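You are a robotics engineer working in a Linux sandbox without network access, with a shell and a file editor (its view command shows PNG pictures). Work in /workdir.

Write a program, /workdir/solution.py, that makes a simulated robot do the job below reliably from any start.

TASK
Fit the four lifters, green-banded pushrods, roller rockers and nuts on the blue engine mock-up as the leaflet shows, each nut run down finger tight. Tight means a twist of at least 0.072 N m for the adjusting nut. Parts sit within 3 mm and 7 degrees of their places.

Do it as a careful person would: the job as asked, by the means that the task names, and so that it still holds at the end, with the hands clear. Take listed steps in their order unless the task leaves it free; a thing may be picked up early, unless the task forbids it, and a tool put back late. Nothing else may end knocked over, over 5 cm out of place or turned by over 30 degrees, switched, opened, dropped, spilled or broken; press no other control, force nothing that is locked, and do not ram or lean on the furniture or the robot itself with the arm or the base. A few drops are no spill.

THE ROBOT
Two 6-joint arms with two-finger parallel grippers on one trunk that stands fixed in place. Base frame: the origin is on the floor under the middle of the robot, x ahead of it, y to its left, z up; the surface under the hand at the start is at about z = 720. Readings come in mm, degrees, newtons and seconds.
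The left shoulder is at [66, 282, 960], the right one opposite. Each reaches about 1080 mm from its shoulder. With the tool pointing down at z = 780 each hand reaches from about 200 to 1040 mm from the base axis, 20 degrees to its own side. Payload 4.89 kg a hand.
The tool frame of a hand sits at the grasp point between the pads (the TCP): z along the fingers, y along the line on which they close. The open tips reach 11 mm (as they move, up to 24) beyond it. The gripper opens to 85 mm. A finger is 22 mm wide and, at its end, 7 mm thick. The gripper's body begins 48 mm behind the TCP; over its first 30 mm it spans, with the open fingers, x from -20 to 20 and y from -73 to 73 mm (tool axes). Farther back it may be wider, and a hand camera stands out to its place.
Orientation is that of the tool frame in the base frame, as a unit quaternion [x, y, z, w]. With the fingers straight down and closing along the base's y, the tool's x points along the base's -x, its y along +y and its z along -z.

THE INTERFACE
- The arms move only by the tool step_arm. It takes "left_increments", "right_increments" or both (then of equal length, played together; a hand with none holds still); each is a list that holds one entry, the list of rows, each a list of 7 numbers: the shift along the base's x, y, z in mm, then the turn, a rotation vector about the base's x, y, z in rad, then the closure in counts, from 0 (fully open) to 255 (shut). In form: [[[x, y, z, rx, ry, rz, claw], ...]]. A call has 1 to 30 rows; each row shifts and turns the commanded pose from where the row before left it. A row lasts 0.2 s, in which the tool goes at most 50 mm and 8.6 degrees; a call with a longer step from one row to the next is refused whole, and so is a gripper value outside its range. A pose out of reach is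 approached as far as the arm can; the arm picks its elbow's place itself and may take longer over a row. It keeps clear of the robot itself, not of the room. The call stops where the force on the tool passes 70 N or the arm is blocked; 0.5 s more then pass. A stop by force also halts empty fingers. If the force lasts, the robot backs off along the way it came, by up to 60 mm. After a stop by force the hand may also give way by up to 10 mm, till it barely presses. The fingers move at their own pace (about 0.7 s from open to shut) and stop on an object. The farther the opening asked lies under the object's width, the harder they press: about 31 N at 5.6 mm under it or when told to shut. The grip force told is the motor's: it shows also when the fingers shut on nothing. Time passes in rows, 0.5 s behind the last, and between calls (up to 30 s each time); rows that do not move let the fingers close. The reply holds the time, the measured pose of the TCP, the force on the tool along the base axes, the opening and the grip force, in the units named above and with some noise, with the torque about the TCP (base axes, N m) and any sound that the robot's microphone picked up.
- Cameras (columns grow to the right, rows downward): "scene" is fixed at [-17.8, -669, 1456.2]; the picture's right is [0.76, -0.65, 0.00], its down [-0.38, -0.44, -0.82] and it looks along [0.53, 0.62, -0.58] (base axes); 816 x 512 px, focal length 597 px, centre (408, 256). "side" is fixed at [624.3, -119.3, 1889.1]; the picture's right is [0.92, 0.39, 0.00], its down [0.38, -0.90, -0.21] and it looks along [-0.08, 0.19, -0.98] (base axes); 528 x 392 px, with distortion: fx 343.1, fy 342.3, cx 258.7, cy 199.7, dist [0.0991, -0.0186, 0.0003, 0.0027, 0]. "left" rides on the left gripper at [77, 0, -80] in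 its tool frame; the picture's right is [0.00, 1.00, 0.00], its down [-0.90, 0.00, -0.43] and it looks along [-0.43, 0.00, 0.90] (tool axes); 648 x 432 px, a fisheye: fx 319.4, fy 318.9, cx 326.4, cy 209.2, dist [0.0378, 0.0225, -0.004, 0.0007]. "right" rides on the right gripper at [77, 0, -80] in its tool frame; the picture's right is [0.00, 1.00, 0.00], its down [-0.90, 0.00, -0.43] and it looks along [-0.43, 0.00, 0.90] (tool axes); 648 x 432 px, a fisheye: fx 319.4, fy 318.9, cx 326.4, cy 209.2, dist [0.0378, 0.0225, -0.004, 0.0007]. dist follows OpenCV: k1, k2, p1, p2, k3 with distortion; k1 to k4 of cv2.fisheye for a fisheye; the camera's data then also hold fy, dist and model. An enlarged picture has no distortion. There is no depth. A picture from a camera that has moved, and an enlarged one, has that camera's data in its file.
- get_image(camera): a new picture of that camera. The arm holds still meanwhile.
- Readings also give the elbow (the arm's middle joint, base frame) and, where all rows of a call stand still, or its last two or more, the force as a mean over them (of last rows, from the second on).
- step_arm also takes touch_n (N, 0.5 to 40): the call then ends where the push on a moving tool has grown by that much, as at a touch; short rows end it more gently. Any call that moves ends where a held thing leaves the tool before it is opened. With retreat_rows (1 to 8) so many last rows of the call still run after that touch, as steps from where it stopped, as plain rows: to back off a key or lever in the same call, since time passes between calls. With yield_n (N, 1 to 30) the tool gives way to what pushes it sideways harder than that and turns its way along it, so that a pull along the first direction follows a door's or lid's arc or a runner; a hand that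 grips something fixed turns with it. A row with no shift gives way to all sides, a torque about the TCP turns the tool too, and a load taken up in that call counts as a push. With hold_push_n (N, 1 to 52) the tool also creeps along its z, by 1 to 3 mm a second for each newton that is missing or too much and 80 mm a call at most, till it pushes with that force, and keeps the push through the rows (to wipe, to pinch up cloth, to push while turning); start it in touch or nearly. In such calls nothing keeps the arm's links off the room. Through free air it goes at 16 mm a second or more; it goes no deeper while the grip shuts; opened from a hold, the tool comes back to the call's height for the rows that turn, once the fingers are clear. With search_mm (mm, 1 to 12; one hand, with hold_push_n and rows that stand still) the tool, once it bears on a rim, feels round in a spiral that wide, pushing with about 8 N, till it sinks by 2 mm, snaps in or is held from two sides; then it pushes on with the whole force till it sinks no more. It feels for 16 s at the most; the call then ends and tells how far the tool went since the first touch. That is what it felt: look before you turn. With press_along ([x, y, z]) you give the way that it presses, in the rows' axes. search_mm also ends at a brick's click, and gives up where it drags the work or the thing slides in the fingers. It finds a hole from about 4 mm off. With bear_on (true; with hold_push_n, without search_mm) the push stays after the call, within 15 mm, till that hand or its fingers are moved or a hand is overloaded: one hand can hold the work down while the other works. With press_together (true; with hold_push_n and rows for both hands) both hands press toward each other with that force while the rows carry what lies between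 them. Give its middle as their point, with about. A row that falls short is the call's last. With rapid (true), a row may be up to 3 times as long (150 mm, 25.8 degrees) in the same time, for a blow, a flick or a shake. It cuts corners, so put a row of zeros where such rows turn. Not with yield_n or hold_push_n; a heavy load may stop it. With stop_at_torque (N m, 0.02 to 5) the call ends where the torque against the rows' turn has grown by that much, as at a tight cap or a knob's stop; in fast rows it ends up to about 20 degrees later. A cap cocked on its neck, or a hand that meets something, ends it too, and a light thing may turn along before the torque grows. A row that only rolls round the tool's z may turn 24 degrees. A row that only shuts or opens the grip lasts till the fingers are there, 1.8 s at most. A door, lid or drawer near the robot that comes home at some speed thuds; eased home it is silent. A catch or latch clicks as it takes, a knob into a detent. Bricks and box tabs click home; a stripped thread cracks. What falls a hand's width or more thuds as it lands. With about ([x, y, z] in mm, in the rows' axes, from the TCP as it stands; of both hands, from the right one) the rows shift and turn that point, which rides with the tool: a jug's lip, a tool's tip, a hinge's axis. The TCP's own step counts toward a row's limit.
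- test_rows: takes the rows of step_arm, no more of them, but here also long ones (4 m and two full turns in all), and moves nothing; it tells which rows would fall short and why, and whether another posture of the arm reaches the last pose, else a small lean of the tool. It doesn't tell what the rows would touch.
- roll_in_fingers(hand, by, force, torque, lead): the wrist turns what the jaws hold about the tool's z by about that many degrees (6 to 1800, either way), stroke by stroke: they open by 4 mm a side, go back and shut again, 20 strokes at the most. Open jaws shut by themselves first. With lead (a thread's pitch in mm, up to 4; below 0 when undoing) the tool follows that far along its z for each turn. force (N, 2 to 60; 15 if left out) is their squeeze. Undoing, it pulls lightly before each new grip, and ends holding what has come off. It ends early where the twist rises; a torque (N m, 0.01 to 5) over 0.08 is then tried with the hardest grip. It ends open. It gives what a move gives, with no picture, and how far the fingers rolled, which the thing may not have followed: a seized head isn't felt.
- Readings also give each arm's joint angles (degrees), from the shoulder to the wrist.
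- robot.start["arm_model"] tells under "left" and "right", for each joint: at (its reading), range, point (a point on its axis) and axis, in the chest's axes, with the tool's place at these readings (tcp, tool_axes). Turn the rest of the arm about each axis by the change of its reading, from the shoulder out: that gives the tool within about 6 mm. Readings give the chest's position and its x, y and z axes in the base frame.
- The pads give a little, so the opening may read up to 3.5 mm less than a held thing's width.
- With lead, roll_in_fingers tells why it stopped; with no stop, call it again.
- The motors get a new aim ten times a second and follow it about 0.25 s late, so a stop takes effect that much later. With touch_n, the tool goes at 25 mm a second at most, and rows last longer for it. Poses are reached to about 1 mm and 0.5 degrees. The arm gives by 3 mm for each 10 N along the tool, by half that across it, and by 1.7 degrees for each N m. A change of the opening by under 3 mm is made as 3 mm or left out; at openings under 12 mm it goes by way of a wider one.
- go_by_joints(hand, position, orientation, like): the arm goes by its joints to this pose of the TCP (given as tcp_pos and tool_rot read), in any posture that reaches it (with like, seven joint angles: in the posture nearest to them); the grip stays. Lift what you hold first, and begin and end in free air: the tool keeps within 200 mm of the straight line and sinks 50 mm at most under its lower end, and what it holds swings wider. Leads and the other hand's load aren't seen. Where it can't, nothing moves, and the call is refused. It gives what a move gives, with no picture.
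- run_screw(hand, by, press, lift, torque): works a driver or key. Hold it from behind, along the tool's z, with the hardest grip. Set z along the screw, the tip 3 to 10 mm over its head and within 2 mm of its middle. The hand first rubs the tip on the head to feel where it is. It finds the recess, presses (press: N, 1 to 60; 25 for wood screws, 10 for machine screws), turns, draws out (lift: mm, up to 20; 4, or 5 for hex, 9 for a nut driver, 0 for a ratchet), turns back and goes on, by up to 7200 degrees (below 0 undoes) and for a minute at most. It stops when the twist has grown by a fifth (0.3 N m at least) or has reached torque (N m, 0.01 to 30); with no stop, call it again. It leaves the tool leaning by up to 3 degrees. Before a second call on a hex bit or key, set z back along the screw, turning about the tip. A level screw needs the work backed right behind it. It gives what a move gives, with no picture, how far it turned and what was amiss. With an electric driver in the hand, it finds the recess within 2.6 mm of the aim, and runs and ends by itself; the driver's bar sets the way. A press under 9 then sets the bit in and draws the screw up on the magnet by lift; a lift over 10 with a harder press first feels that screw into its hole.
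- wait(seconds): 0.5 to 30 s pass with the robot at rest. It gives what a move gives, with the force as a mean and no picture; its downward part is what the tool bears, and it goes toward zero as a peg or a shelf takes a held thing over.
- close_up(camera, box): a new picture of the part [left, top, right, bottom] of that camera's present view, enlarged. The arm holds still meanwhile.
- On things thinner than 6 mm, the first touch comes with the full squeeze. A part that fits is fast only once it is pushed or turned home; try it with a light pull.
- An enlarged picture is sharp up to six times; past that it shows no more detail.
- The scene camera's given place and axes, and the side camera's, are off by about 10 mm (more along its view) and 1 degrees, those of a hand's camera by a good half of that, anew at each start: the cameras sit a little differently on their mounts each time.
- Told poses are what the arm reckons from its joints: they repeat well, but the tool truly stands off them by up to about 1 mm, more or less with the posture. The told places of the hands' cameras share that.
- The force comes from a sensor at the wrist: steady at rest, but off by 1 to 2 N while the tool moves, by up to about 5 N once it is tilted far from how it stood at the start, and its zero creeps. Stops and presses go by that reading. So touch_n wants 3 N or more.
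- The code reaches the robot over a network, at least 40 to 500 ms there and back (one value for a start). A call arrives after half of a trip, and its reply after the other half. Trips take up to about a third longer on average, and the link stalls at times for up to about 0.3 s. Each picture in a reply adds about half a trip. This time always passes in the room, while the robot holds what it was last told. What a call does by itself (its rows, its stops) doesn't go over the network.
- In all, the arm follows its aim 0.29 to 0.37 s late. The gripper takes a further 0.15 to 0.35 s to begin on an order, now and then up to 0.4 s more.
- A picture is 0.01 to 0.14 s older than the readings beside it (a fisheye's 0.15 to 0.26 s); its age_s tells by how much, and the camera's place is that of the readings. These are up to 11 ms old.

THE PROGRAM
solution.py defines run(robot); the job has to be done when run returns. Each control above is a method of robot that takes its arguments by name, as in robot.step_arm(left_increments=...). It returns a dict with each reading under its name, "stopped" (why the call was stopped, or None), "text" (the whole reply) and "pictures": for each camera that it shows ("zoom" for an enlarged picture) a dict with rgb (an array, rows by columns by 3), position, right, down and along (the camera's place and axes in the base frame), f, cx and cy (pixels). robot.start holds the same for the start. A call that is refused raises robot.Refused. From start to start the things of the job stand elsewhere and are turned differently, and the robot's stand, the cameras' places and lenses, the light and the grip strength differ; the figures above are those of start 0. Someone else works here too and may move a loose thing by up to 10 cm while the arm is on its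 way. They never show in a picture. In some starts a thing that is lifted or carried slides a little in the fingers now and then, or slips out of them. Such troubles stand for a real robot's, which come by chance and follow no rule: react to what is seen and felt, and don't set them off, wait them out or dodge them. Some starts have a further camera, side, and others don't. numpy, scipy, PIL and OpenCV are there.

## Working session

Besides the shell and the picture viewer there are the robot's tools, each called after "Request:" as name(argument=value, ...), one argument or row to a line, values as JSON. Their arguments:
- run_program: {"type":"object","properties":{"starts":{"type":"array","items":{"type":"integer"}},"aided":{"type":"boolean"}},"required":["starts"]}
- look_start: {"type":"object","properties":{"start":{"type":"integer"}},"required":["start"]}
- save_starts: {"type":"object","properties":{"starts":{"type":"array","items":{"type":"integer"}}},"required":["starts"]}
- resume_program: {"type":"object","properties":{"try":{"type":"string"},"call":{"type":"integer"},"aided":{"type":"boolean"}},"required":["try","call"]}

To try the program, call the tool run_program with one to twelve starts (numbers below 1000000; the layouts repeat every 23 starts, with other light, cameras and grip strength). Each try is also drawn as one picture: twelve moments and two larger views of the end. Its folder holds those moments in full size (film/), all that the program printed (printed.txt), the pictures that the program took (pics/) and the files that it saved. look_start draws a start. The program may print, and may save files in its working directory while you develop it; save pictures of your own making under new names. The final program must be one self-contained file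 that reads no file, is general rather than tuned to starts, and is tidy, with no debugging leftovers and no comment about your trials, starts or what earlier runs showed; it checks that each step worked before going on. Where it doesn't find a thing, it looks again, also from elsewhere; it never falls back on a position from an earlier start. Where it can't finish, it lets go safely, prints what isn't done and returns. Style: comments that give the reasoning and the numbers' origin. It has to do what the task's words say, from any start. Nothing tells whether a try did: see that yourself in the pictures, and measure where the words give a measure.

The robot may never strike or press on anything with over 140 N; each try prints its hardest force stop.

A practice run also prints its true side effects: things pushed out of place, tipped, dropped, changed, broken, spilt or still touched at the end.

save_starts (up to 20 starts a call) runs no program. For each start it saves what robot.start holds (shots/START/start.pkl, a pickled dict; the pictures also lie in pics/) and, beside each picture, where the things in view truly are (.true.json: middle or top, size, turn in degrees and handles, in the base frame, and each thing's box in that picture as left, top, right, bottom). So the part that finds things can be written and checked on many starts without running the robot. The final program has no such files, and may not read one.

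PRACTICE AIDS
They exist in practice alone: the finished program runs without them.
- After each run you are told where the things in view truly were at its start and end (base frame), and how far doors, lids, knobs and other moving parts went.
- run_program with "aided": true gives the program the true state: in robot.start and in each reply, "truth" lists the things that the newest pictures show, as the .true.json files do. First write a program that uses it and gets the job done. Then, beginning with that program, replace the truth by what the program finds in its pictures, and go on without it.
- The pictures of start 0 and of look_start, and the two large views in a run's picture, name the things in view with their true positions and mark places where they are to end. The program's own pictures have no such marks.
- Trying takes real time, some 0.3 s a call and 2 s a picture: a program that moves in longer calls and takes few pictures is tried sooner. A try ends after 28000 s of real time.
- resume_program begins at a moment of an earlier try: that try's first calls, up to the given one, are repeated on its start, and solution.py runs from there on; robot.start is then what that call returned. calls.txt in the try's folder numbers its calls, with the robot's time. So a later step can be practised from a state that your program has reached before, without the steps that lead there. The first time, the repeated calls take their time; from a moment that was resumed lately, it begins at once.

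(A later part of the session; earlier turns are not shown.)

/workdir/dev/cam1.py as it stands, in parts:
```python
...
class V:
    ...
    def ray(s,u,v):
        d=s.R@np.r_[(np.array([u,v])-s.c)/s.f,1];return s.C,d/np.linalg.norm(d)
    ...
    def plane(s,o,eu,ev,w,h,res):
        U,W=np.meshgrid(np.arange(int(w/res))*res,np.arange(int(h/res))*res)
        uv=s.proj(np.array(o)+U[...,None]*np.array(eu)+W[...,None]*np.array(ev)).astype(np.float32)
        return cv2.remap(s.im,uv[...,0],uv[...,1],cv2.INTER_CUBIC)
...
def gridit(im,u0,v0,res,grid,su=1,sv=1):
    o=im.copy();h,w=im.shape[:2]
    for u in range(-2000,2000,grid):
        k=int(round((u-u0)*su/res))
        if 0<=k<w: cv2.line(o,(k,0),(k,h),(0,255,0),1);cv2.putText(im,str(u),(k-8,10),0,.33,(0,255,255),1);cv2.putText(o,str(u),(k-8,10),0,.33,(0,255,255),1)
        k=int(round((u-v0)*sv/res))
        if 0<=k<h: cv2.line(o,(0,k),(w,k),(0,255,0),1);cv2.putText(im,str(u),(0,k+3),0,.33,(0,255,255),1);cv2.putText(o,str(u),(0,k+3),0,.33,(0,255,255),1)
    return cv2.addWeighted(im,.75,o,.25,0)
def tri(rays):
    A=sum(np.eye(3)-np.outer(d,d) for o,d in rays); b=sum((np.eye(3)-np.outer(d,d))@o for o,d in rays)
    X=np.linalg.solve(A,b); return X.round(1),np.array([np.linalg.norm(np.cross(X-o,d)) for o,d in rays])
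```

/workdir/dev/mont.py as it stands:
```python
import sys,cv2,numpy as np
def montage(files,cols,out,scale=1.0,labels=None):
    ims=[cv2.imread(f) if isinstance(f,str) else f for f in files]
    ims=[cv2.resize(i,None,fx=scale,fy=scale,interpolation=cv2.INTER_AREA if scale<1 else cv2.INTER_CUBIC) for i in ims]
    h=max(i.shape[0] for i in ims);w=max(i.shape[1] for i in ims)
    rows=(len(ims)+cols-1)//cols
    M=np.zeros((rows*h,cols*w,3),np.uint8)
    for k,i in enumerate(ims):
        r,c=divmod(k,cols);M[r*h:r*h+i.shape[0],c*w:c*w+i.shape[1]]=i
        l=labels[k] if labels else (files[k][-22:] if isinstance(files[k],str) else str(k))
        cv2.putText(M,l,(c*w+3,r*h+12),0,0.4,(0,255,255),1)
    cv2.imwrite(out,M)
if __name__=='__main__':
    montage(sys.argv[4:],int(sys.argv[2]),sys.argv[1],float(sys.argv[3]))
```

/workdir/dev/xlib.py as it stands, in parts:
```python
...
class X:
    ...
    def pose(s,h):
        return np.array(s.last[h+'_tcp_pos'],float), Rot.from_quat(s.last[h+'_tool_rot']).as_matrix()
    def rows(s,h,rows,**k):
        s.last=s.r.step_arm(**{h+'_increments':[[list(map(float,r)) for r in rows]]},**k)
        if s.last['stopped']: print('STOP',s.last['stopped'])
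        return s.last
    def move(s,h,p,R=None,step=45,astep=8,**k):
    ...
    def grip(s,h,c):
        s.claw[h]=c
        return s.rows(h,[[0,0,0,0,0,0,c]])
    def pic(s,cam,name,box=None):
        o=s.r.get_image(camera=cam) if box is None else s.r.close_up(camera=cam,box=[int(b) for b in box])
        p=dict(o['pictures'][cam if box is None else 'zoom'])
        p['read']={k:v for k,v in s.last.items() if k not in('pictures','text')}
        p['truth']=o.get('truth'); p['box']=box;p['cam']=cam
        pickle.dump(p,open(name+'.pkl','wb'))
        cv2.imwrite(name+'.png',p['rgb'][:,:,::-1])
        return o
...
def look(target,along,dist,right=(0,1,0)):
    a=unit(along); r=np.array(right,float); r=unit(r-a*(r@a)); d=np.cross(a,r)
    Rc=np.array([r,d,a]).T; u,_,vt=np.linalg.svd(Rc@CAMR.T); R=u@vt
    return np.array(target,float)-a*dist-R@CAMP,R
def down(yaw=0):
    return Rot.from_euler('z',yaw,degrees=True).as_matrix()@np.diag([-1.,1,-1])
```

View /workdir/tmp/a.png

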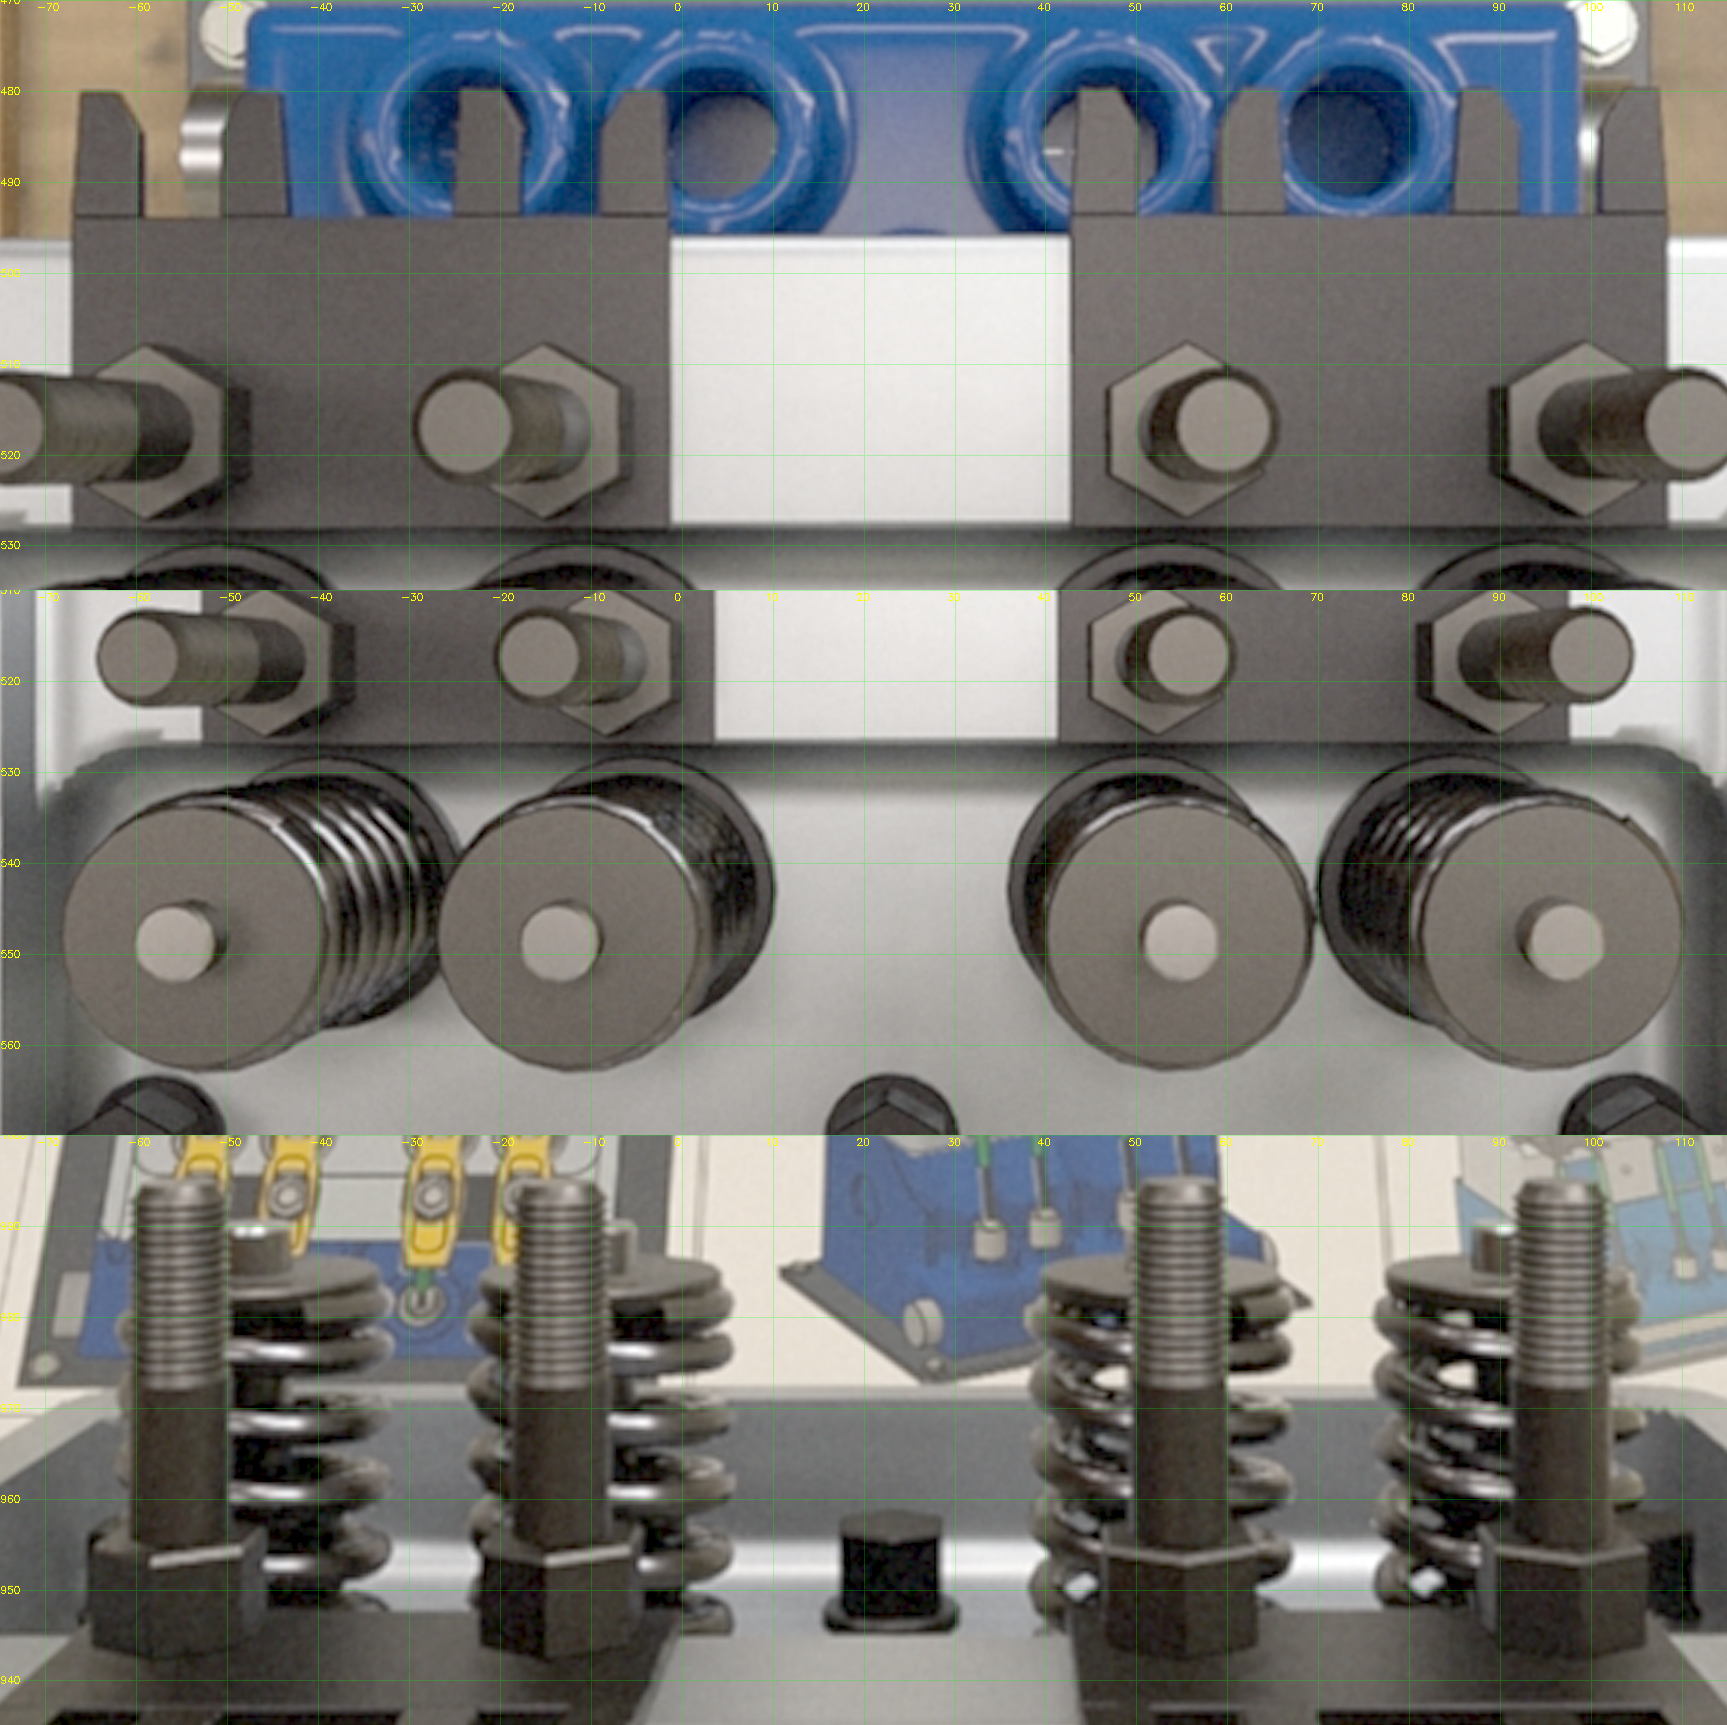

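```bash
cd /workdir; cat > dev/e3.py <<'E'
def zb(x,h,name,half):
    x.pic(h,name,[326-half,209-half,326+half,209+half])
def run(robot):
    x=X(robot)
    x.move('right',[480,-250,1200],down(45))
    x.move('left',[500,200,1120],down())
    x.move('right',*look([500,200,1190],[0,1,0],420,(-1,0,0)))
    zb(x,'right','g_side_open',110); x.pic('right','g_arm',[326-200,9,326+200,409])
    x.move('left',[500,200,1120],down(90))
    zb(x,'right','g_front_0',110)
    for c in (40,80,120,150,180,200,220,235,245,255):
        o=x.grip('left',c); print(c,o['left_finger_gap'],o['left_gripper_force'],o['clock'])
        if c in (80,150,200,255): zb(x,'right',f'g_front_{c}',110)
    x.move('left',[500,200,1120],down(-90))
    zb(x,'right','g_back',110)
    x.move('left',[500,200,1120],down(0))
    zb(x,'right','g_side_shut',110)
    x.pic('left','own_shut')
    for c in (235,220,200,190,185,180,150):
        o=x.grip('left',c); print(c,o['left_finger_gap'],o['left_gripper_force'],o['clock'])
    x.pic('left','own_150')
    for i in range(6):
        o=x.rows('left',[[0,0,0,0,0,0,150]]);print(o['left_tcp_pos'],o['left_tool_rot'],o['clock'])
    for i in range(4):
        o=x.rows('left',[[0,(-1)**i*45,0,0,0,0,150]]*2);print(o['left_tcp_pos'],o['left_tool_rot'],o['clock'])
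    for i in range(3):
        o=x.rows('left',[[0,0,0,0,0,0,150]]*2);print(o['left_tcp_pos'],o['left_tool_rot'],o['clock'])
    print(o['text'])
    o=robot.wait(seconds=1);print(o['text']); x.last=o
    Rl=Rot.from_euler('x',-45,degrees=True).as_matrix()@down(0)
    Rr=Rot.from_euler('x',45,degrees=True).as_matrix()@down(90)
    x.move('right',[500,-150,1200],Rr)
    x.move('left',[500,0,1100],Rl)
    o=robot.test_rows(right_increments=[[[0,50,0,0,0,0,0]]+[[0,10,-10,0,0,0,0]]*14]);print(o)
    o=robot.test_rows(right_increments=[[[900,0,0,0,0,0,0]]]);print(o)
    o=robot.test_rows(right_increments=[[[0,-50,0,0,0,0,0]]]);print(o)
    o=robot.test_rows(right_increments=[[[0,-50,0,0,0,0,0],[0,0,0,0,0,3,0],[0,0,50,0,0,0,0]]]);print(o)
    x.pic('scene','sc');x.pic('side','sd')
E
cat dev/xlib.py dev/e3.py > solution.py
```

```text
(no output)
```

Request:
run_program(
  starts=[0],
  aided=true,
)

```text
start 0: the program ran to its end; ended at 68 s after 56 calls; force stops 0; side effects: none; picture: runs/006_start0/film.png
truly, at the start (base frame, mm): solid lifter middle [396.0, 212.0, 731.0], turned -102.0 degrees; green-banded pushrod middle [620.0, 316.0, 809.0], turned -93.0 degrees; roller rocker middle [611.0, -148.0, 741.0], turned 92.0 degrees; solid lifter middle [362.0, 354.0, 745.0], turned 62.0 degrees; green-banded pushrod middle [615.0, 220.0, 809.0], turned -93.0 degrees; roller rocker middle [480.0, -376.0, 739.0], turned 15.0 degrees; solid lifter middle [586.0, 353.0, 745.0], turned 37.0 degrees; green-banded pushrod middle [685.0, 313.0, 809.0], turned -93.0 degrees; roller rocker middle [706.0, -55.0, 739.0], turned 163.0 degrees; solid lifter middle [439.0, 310.0, 745.0], turned -71.0 degrees; green-banded pushrod middle [682.0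, 265.0, 809.0], turned -93.0 degrees; roller rocker middle [713.0, -161.0, 739.0], turned 137.0 degrees; adjusting nut middle [382.0, -144.0, 728.0], turned -13.0 degrees; adjusting nut middle [697.0, -304.0, 728.0], turned -57.0 degrees; adjusting nut middle [416.0, -310.0, 740.0], turned -107.0 degrees; adjusting nut middle [650.0, -342.0, 728.0], turned -44.0 degrees
truly, at the end (base frame, mm): solid lifter middle [396.0, 212.0, 731.0], turned -102.0 degrees; green-banded pushrod middle [620.0, 316.0, 809.0], turned -93.0 degrees; roller rocker middle [611.0, -148.0, 741.0], turned 92.0 degrees; solid lifter middle [362.0, 354.0, 745.0], turned 62.0 degrees; green-banded pushrod middle [615.0, 220.0, 809.0], turned -93.0 degrees; roller rocker middle [480.0, -376.0, 739.0], turned 15.0 degrees; solid lifter middle [586.0, 353.0, 745.0], turned 37.0 degrees; green-banded pushrod middle [685.0, 313.0, 809.0], turned -93.0 degrees; roller rocker middle [706.0, -55.0, 739.0], turned 163.0 degrees; solid lifter middle [439.0, 310.0, 745.0], turned -71.0 degrees; green-banded pushrod middle [682.0, 265.0, 809.0], turned -93.0 degrees; roller rocker middle [713.0, -161.0, 739.0], turned 137.0 degrees; adjusting nut middle [382.0, -144.0, 728.0], turned -13.0 degrees; adjusting nut middle [697.0, -304.0, 728.0], turned -57.0 degrees; adjusting nut middle [416.0, -310.0, 740.0], turned -107.0 degrees; adjusting nut middle [650.0, -342.0, 728.0], turned -44.0 degrees
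t': 'row 2, 3 (row 2: joint 6 at its end (1 is at the shoulder); short by 2.0 mm and 78.0 degrees; another posture of the arm reaches the last pose)', 'truth': [{'name': 'solid lifter', 'centre': [396.0, 212.0, 731.0], 'size': [22.0, 22.0, 50.0], 'yaw': -102.0, 'tilt': 90, 'foot_top_z': [716.0, 746.0]}, {'name': 'green-banded pushrod', 'centre': [620.0, 316.0, 809.0], 'size': [8.0, 8.0, 169.0], 'yaw': -93.0, 'tilt': 2, 'foot_top_z': [724.0, 893.0]}, {'name': 'roller rocker', 'centre': [611.0, -148.0, 741.0], 'size': [73.0, 26.0, 46.0], 'yaw': 92.0, 'tilt': 26, 'foot_top_z': [705.0, 778.0]}, {'name': 'solid lifter', 'centre': [362.0, 354.0, 745.0], 'size': [22.0, 22.0, 50.0], 'yaw': 62.0, 'tilt': 0, 'foot_top_z': [720.0, 770.0]}, {'name': 'green-banded pushrod', 'centre': [615.0, 220.0, 809.0], 'size': [8.0, 8.0, 169.0], 'yaw': -93.0, 'tilt': 2, 'foot_top_z': [724.0, 893.0]}, {'name': 'roller rocker', 'centre': [480.0, -376.0, 739.0], 'size': [73.0, 26.0, 46.0], 'yaw': 15.0, 'tilt': 45, 'foot_top_z': [697.0, 781.0]}, {'name': 'solid lifter', 'centre': [586.0, 353.0, 745.0], 'size': [22.0, 22.0, 50.0], 'yaw': 37.0, 'tilt': 0, 'foot_top_z': [720.0, 770.0]}, {'name': 'green-banded pushrod', 'centre': [685.0, 313.0, 809.0], 'size': [8.0, 8.0, 169.0], 'yaw': -93.0, 'tilt': 2, 'foot_top_z': [724.0, 893.0]}, {'name': 'roller rocker', 'centre': [706.0, -55.0, 739.0], 'size': [73.0, 26.0, 46.0], 'yaw': 163.0, 'tilt': 45, 'foot_top_z': [697.0, 781.0]}, {'name': 'solid lifter', 'centre': [439.0, 310.0, 745.0], 'size': [22.0, 22.0, 50.0], 'yaw': -71.0, 'tilt': 0, 'foot_top_z': [720.0, 770.0]}, {'name': 'green-banded pushrod', 'centre': [682.0, 265.0, 809.0], 'size': [8.0, 8.0, 169.0], 'yaw': -93.0, 'tilt': 2, 'foot_top_z': [724.0, 893.0]}, {'name': 'roller rocker', 'centre': [713.0,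 -161.0, 739.0], 'size': [73.0, 26.0, 46.0], 'yaw': 137.0, 'tilt': 45, 'foot_top_z': [697.0, 781.0]}, {'name': 'adjusting nut', 'centre': [382.0, -144.0, 728.0], 'size': [18.0, 16.0, 42.0], 'yaw': -13.0, 'tilt': 90, 'foot_top_z': [720.0, 736.0]}, {'name': 'adjusting nut', 'centre': [697.0, -304.0, 728.0], 'size': [18.0, 16.0, 42.0], 'yaw': -57.0, 'tilt': 90, 'foot_top_z': [720.0, 736.0]}, {'name': 'adjusting nut', 'centre': [416.0, -310.0, 740.0], 'size': [18.0, 16.0, 42.0], 'yaw': -107.0, 'tilt': 90, 'foot_top_z': [732.0, 748.0]}, {'name': 'adjusting nut', 'centre': [650.0, -342.0, 728.0], 'size': [18.0, 16.0, 42.0], 'yaw': -44.0, 'tilt': 90, 'foot_top_z': [720.0, 736.0]}], 'pictures': {}}
```

```bash
cd /workdir; sed "s/'truth'.*//" runs/006_start0/printed.txt | grep -v "^right_\|chest"; python3 - <<'E'
import sys;sys.path.insert(0,'dev')
from cam1 import *
from mont import montage
d='runs/006_start0/'
ims=[]
for n in ['g_side_open','g_front_0','g_front_150','g_front_255']:
    v=V(d+n+'.pkl');r=v.p['read'];p=np.array(r['left_tcp_pos']);R=Rot.from_quat(r['left_tool_rot']).as_matrix()
    e=R[:,0] if 'side' in n else R[:,1]
    off=0 if 'side' in n else R[:,0]*11
    im=v.plane(p-110*e-190*R[:,2]+off,e,R[:,2],230,225,.3);im=(255*(im/255.)**.5).astype(np.uint8)
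    ims.append(gridit(im,-110,-190,.3,10))
montage(ims,2,'tmp/a.png')
montage([d+'g_arm.png',d+'own_shut.png',d+'own_150.png',d+'sc.png',d+'sd.png',d+'g_back.png'],3,'tmp/b.png',.8)
E
```

```text
40 72.3 0.1 12.0
80 58.5 0.1 13.4
120 45.2 0.2 15.1
150 35.1 0.0 16.5
180 25.2 0.1 18.4
200 18.5 0.0 19.8
220 11.7 0.0 21.5
235 6.8 0.1 22.9
245 3.9 0.1 24.6
255 0.0 24.9 26.1
235 6.0 0.1 37.1
220 12.0 0.1 38.5
200 17.9 0.1 40.0
190 22.1 0.0 41.6
185 22.1 0.0 42.7
180 24.7 0.0 44.3
150 34.8 0.1 45.7
[500.1, 199.8, 1121.4] [-0.001, 1.0, -0.001, 0.0] 47.2
[500.1, 199.8, 1121.4] [-0.001, 1.0, -0.001, 0.0] 48.2
[500.1, 199.8, 1121.4] [-0.001, 1.0, -0.001, 0.0] 49.3
[500.0, 199.8, 1121.4] [-0.001, 1.0, -0.001, 0.0] 50.3
[500.1, 199.8, 1121.4] [-0.001, 1.0, -0.001, 0.0] 51.4
[500.1, 199.8, 1121.4] [-0.001, 1.0, -0.001, 0.0] 52.4
[499.9, 289.2, 1121.2] [-0.001, 1.0, -0.002, 0.0] 53.7
[499.7, 199.5, 1121.1] [-0.001, 1.0, 0.001, 0.0] 55.0
[500.1, 289.7, 1120.8] [-0.001, 1.0, -0.003, 0.0] 56.2
[499.7, 199.2, 1120.9] [-0.002, 1.0, 0.001, 0.0] 57.4
[499.9, 199.5, 1121.0] [-0.001, 1.0, -0.001, 0.0] 58.7
[500.0, 199.5, 1120.9] [-0.001, 1.0, -0.001, 0.0] 59.9
[500.0, 199.5, 1121.0] [-0.001, 1.0, -0.001, 0.0] 61.1
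clock: 61.1
left_tcp_pos: [500.0, 199.5, 1121.0]
left_tool_rot: [-0.001, 1.0, -0.001, 0.0]
left_ft_force: [-0.1, -0.2, 0.1]
left_mean force: [0.04, -0.09, 0.12]
left_ft_torque: [0.03, 0.01, 0.01]
left_finger_gap: 34.8
left_gripper_force: 0.0
left_joint angles: [10.8, -2.4, 0.0, 95.6, 93.2, 89.9, 10.9]
left_elbow: [40.9, 416.0, 1385.0]
left joints allow a turn about the tool's z of: [180.0, -160.0]
clock: 62.9
left_tcp_pos: [500.0, 199.5, 1120.9]
left_tool_rot: [-0.001, 1.0, -0.001, 0.0]
left_ft_force: [0.0, -0.2, 0.0]
left_mean force: [-0.01, -0.1, 0.1]
left_ft_torque: [0.02, 0.03, 0.0]
left_finger_gap: 34.8
left_gripper_force: 0.0
left_joint angles: [10.8, -2.4, 0.0, 95.6, 93.2, 89.9, 10.9]
left_elbow: [40.9, 416.0, 1385.0]
{'stopped': None, 'text': 'every row is in reach', 'every row is in reach': '', 
{'stopped': None, 'text': 'right hand would fall short: row 1 (row 1: joint 3 at its end (1 is at the shoulder); short by 531.0 mm and 0.0 degrees; no clear posture reaches the last pose from here)', 'right hand would fall short': 'row 1 (row 1: joint 3 at its end (1 is at the shoulder); short by 531.0 mm and 0.0 degrees; no clear posture reaches the last pose from here)', 
{'stopped': None, 'text': 'every row is in reach', 'every row is in reach': '', 
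{'stopped': None, 'text': 'right hand would fall short: row 2, 3 (row 2: joint 6 at its end (1 is at the shoulder); short by 2.0 mm and 78.0 degrees; another posture of the arm reaches the last pose)', 'right hand would fall short': 'row 2, 3 (row 2: joint 6 at its end (1 is at the shoulder); short by 2.0 mm and 78.0 degrees; another posture of the arm reaches the last pose)', 
```

View /workdir/tmp/a.png

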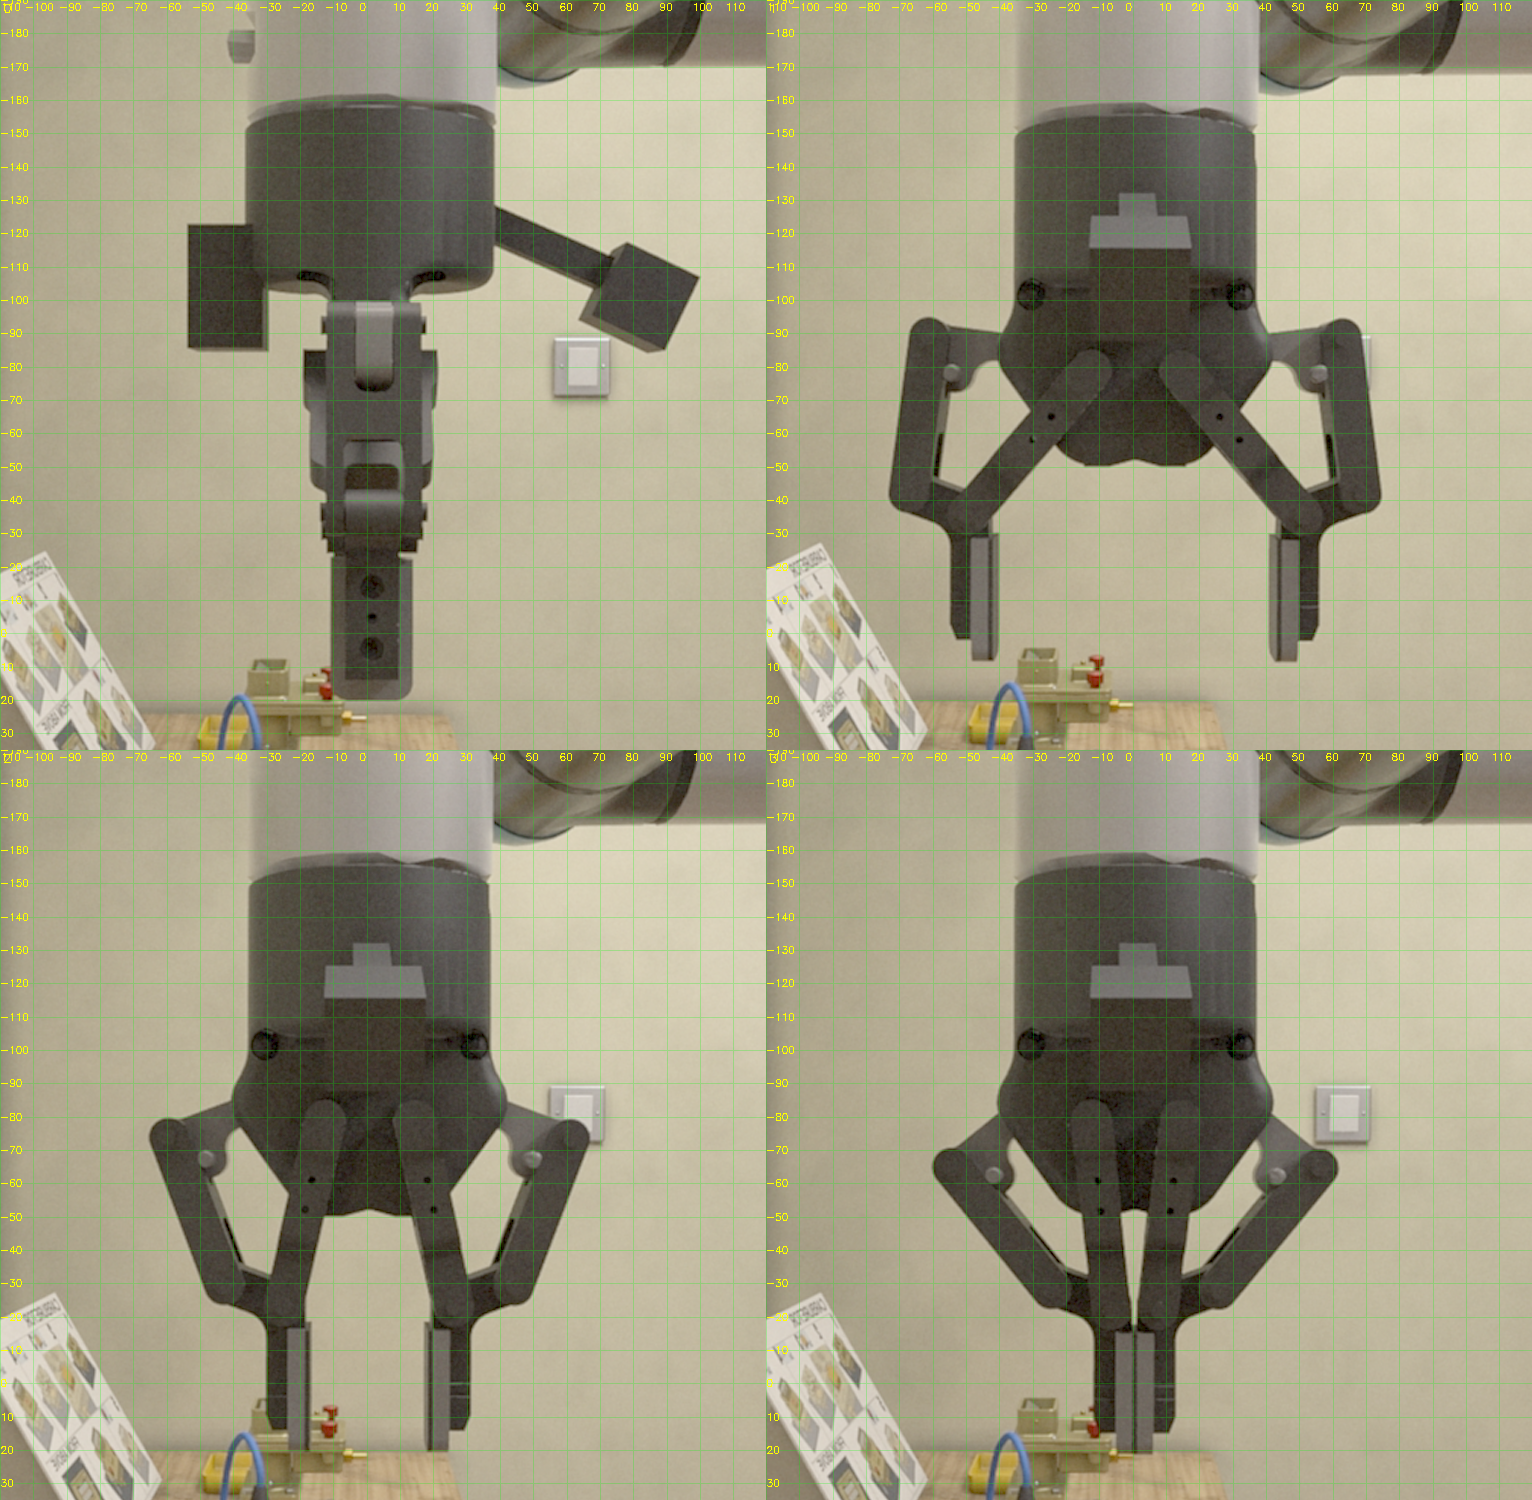

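View /workdir/tmp/b.png

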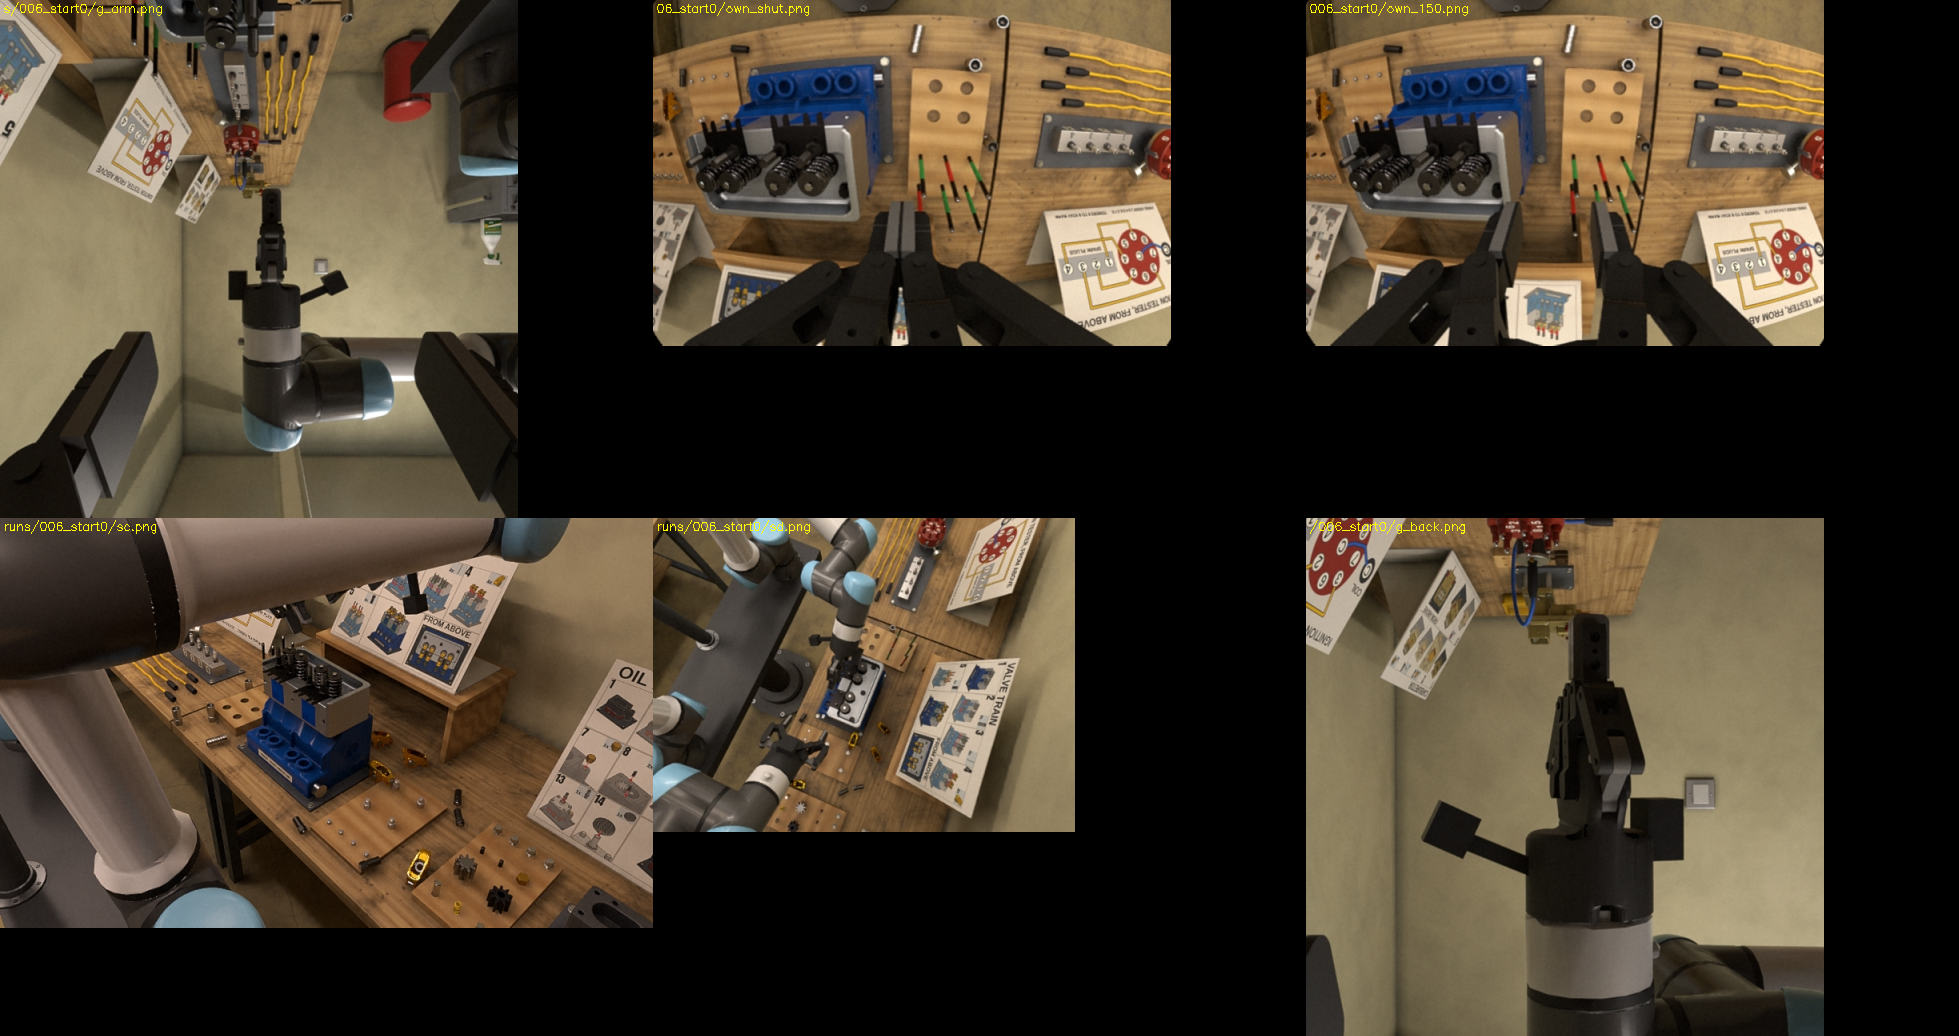

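```bash
cd /workdir; python3 - <<'E'
import sys;sys.path.insert(0,'dev')
from cam1 import *
from mont import montage
d='runs/005_start0/'
k=[V(d+f'r_k{i}.pkl') for i in range(9)]
def m(u,v):
    i=int(v//583)*3+int(u//583); return k[i].ray((u%583)/.9,(v%583)/.9)
def T(n,*pts):
    r=tri([m(*p) for p in pts]);print(n,*r);return r[0]
A=T('trun+',(463,1402),(973,1362))
B=T('trun-',(1428,268),(295,800),(955,772),(1468,1373))
C=T('pin+',(228,1284),(747,1393),(966,67))
D=T('pin-',(1139,843),(1378,1492))
H=T('hole',(367,321),(956,303),(1538,914))
y=A-B;print(np.linalg.norm(y),np.linalg.norm(C-D),np.degrees(np.arctan2(-y[0],y[1])))
yaw=np.radians(15);y=np.array([-np.sin(yaw),np.cos(yaw),0]);O=(A+B)/2
h=np.array([np.cos(yaw),np.sin(yaw),0]);t=np.radians(45)
x=-(h*np.cos(t)+np.array([0,0,np.sin(t)]));z=np.cross(y,x);print(x,z)
for n,P in (('C',(C+D)/2),('H',H),('ctr',np.array([480,-376,739]))): print(n,(P-O)@x,(P-O)@y,(P-O)@z)
ims=[]
for v,o in ((k[7],12),(k[7],8.5),(k[4],-12),(k[6],8.5)):
    im=v.plane(O+o*y-40*x+35*z,x,-z,85,58,.1);im=(255*(im/255.)**.6).astype(np.uint8)
    ims.append(gridit(im,-40,35,.1,5,1,-1))
for v,o in ((k[1],18),(k[1],3)):
    im=v.plane(O+o*z-40*x-29*y,x,y,85,58,.1);im=(255*(im/255.)**.6).astype(np.uint8)
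    ims.append(gridit(im,-40,-29,.1,5,1,1))
montage(ims,2,'tmp/a.png')
E
```

```text
trun+ [ 483.1 -360.5  736. ] [0.01 0.01]
trun- [ 486.6 -378.   727.3] [10.1   3.57  5.38 14.27]
pin+ [ 450.1 -374.3  726.9] [0.18 0.17 0.04]
pin- [ 439.2 -384.1  711.2] [1.84 1.84]
hole [ 483.9 -375.   739. ] [0.29 0.32 0.52]
19.854218695279872 21.47882678360247 11.309932474020213
[-0.68 -0.18 -0.71] [-0.68 -0.18  0.71]
C 38.187632442845356 0.7935636415450716 20.368541556944322
H -3.4960497390432392 -5.308195408314736 6.898419944399041
ctr -0.6492874997713801 -5.26472695870398 9.7451821836709
```

View /workdir/tmp/a.png

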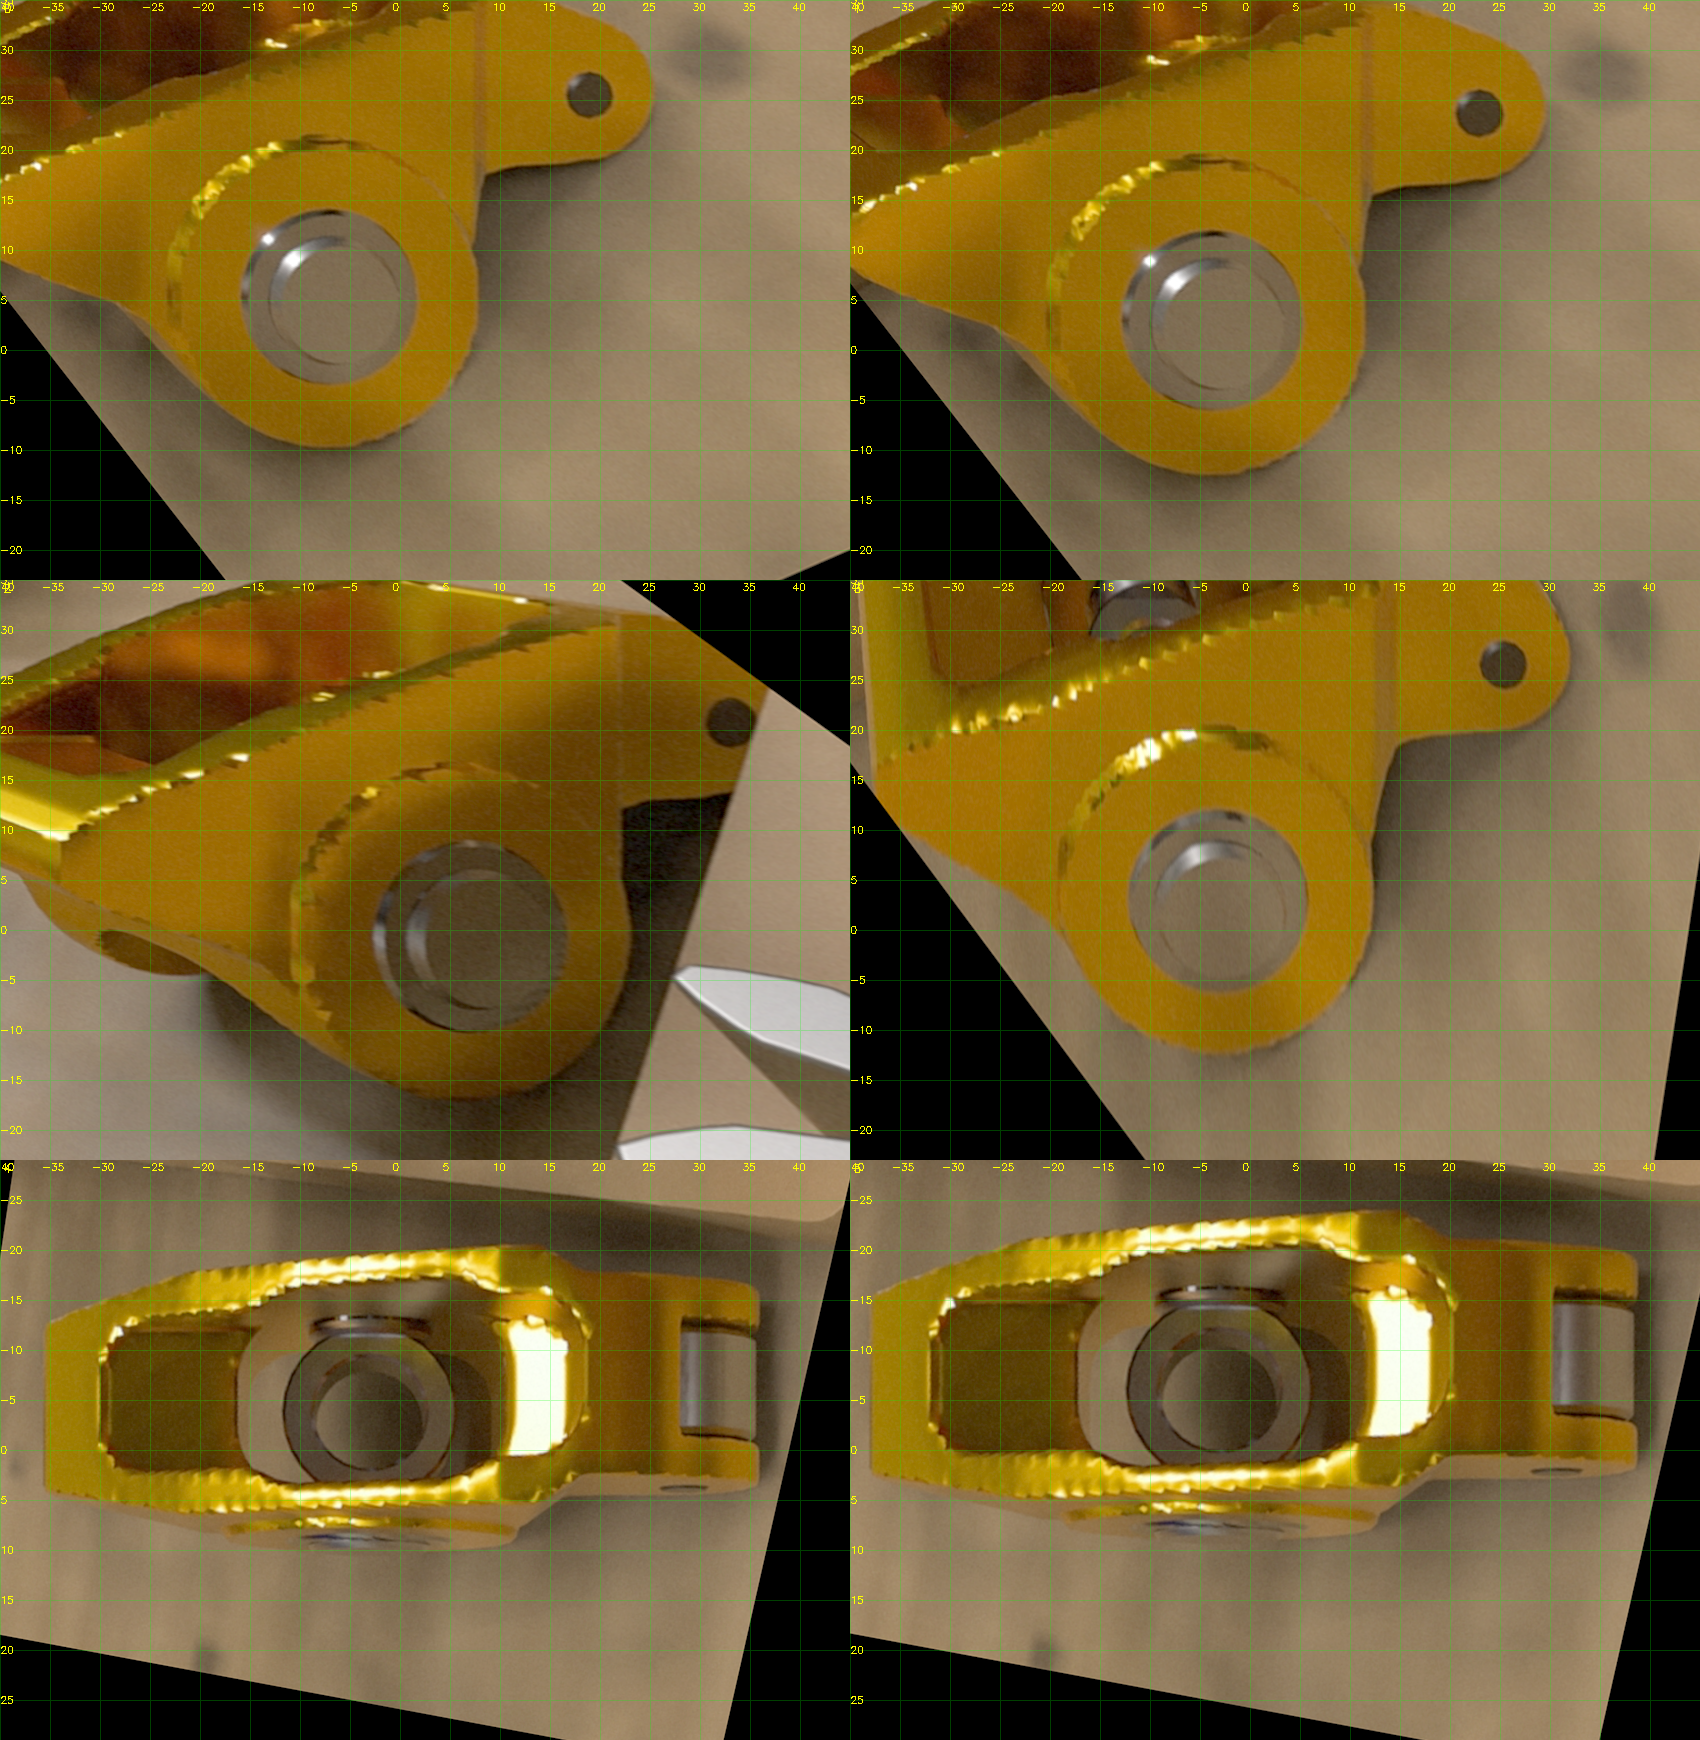

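```bash
cd /workdir; cat >> dev/xlib.py <<'E'
np.set_printoptions(precision=1,suppress=True,linewidth=150)
def zb(x,h,name,half,c=(326,209)):
    return x.pic(h,name,[c[0]-half,c[1]-half,c[0]+half,c[1]+half])
def rot(ax,deg): return Rot.from_euler(ax,deg,degrees=True).as_matrix()
def tilt(t,az=0): return rot('z',az)@rot('y',-t)@down()
def goto(x,h,p,R,off=0):
    p=np.array(p,float)-R[:,2]*off
    x.move(h,p,R); x.rows(h,[[0,0,0,0,0,0,x.claw[h]]]*1); return x.move(h,p,R)
def tr(x,name,p):
    T=[t for t in x.last['truth'] if name in t['name']]
    t=min(T,key=lambda t:np.linalg.norm(np.array(t['centre'])-p)); return f"{t['centre']} {t['yaw']} {t['tilt']}"
def st(x,h,tag,name=None):
    o=x.last
    ex={k:v for k,v in o.items() if not k.startswith(('left_','right_','chest')) and k not in('truth','text','pictures','clock') and 'allow' not in k and v}
    print(tag,o[h+'_tcp_pos'],'F',o[h+'_ft_force'],'T',o[h+'_ft_torque'],'gap',o[h+'_finger_gap'],o[h+'_gripper_force'],tr(x,name,o[h+'_tcp_pos']) if name else '',ex or '')
def gap(g): return int(round((85-g)*3))
E
cat > dev/e4.py <<'E'
def run(robot):
    x=X(robot);h='left'
    x.move('right',[400,-250,1100],down(30))
    x.move('right',*look([470,97,880],[.25,1,-.5],380,(-1,.25,0)))
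    R=tilt(35);x.claw[h]=gap(36)
    goto(x,h,[439,310,830],R,12);goto(x,h,[439,310,761],R,12)
    x.grip(h,255);st(x,h,'grip','lifter')
    goto(x,h,[420,310,880],R,12);st(x,h,'up','lifter');zb(x,h,'lif_own',70)
    goto(x,h,[420,97,880],R,12)
    for dx,dy in ((0,0),(0,1.5),(0,3),(0,-3),(3,0),(-3,0),(0,5),(0,0)):
        goto(x,h,[464.3+dx,97+dy,792+41+5],R,12);st(x,h,f'above {dx} {dy}','lifter')
        if (dx,dy)==(0,0): zb(x,h,'lif_above',90);zb(x,'right','lif_side',90)
        x.rows(h,[[0,0,-2,0,0,0,255]]*18,touch_n=6);st(x,h,'  touch','lifter')
        if (dx,dy)==(0,5):
            x.rows(h,[[0,0,0,0,0,0,255]]*5,hold_push_n=8,search_mm=7,press_along=[0,0,-1]);st(x,h,'  search','lifter')
        p,_=x.pose(h);x.move(h,[p[0],p[1],792+41+5+10],R)
    x.rows(h,[[0,0,-2,0,0,0,255]]*22,touch_n=6);st(x,h,'  touch','lifter')
    zb(x,'right','lif_in',90)
    x.grip(h,gap(30));st(x,h,'open','lifter')
    p,_=x.pose(h);x.move(h,p-60*R[:,2]);st(x,h,'back','lifter')
    x.move(h,[420,250,1000],down());x.claw[h]=gap(22)
    R=down()
    goto(x,h,[620,316,930],R,21);zb(x,h,'rod_pre',70)
    goto(x,h,[620,316,893-20],R,21);x.grip(h,255);st(x,h,'grip','green')
    goto(x,h,[620,316,893+40],R,21);st(x,h,'up','green');x.pic(h,'rod_own')
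    goto(x,h,[440,280,1000],R,21);goto(x,h,[440,97,1000],R,21);goto(x,h,[464.3,97,820+149],R,21);st(x,h,'above','green')
    zb(x,'right','rod_side',110);zb(x,h,'rod_above',100,(326,150))
    x.rows(h,[[0,0,-2,0,0,0,255]]*15,touch_n=4);st(x,h,'  touch','green')
    zb(x,'right','rod_side2',110)
E
cat dev/xlib.py dev/e4.py > solution.py
```

```text
(no output)
```

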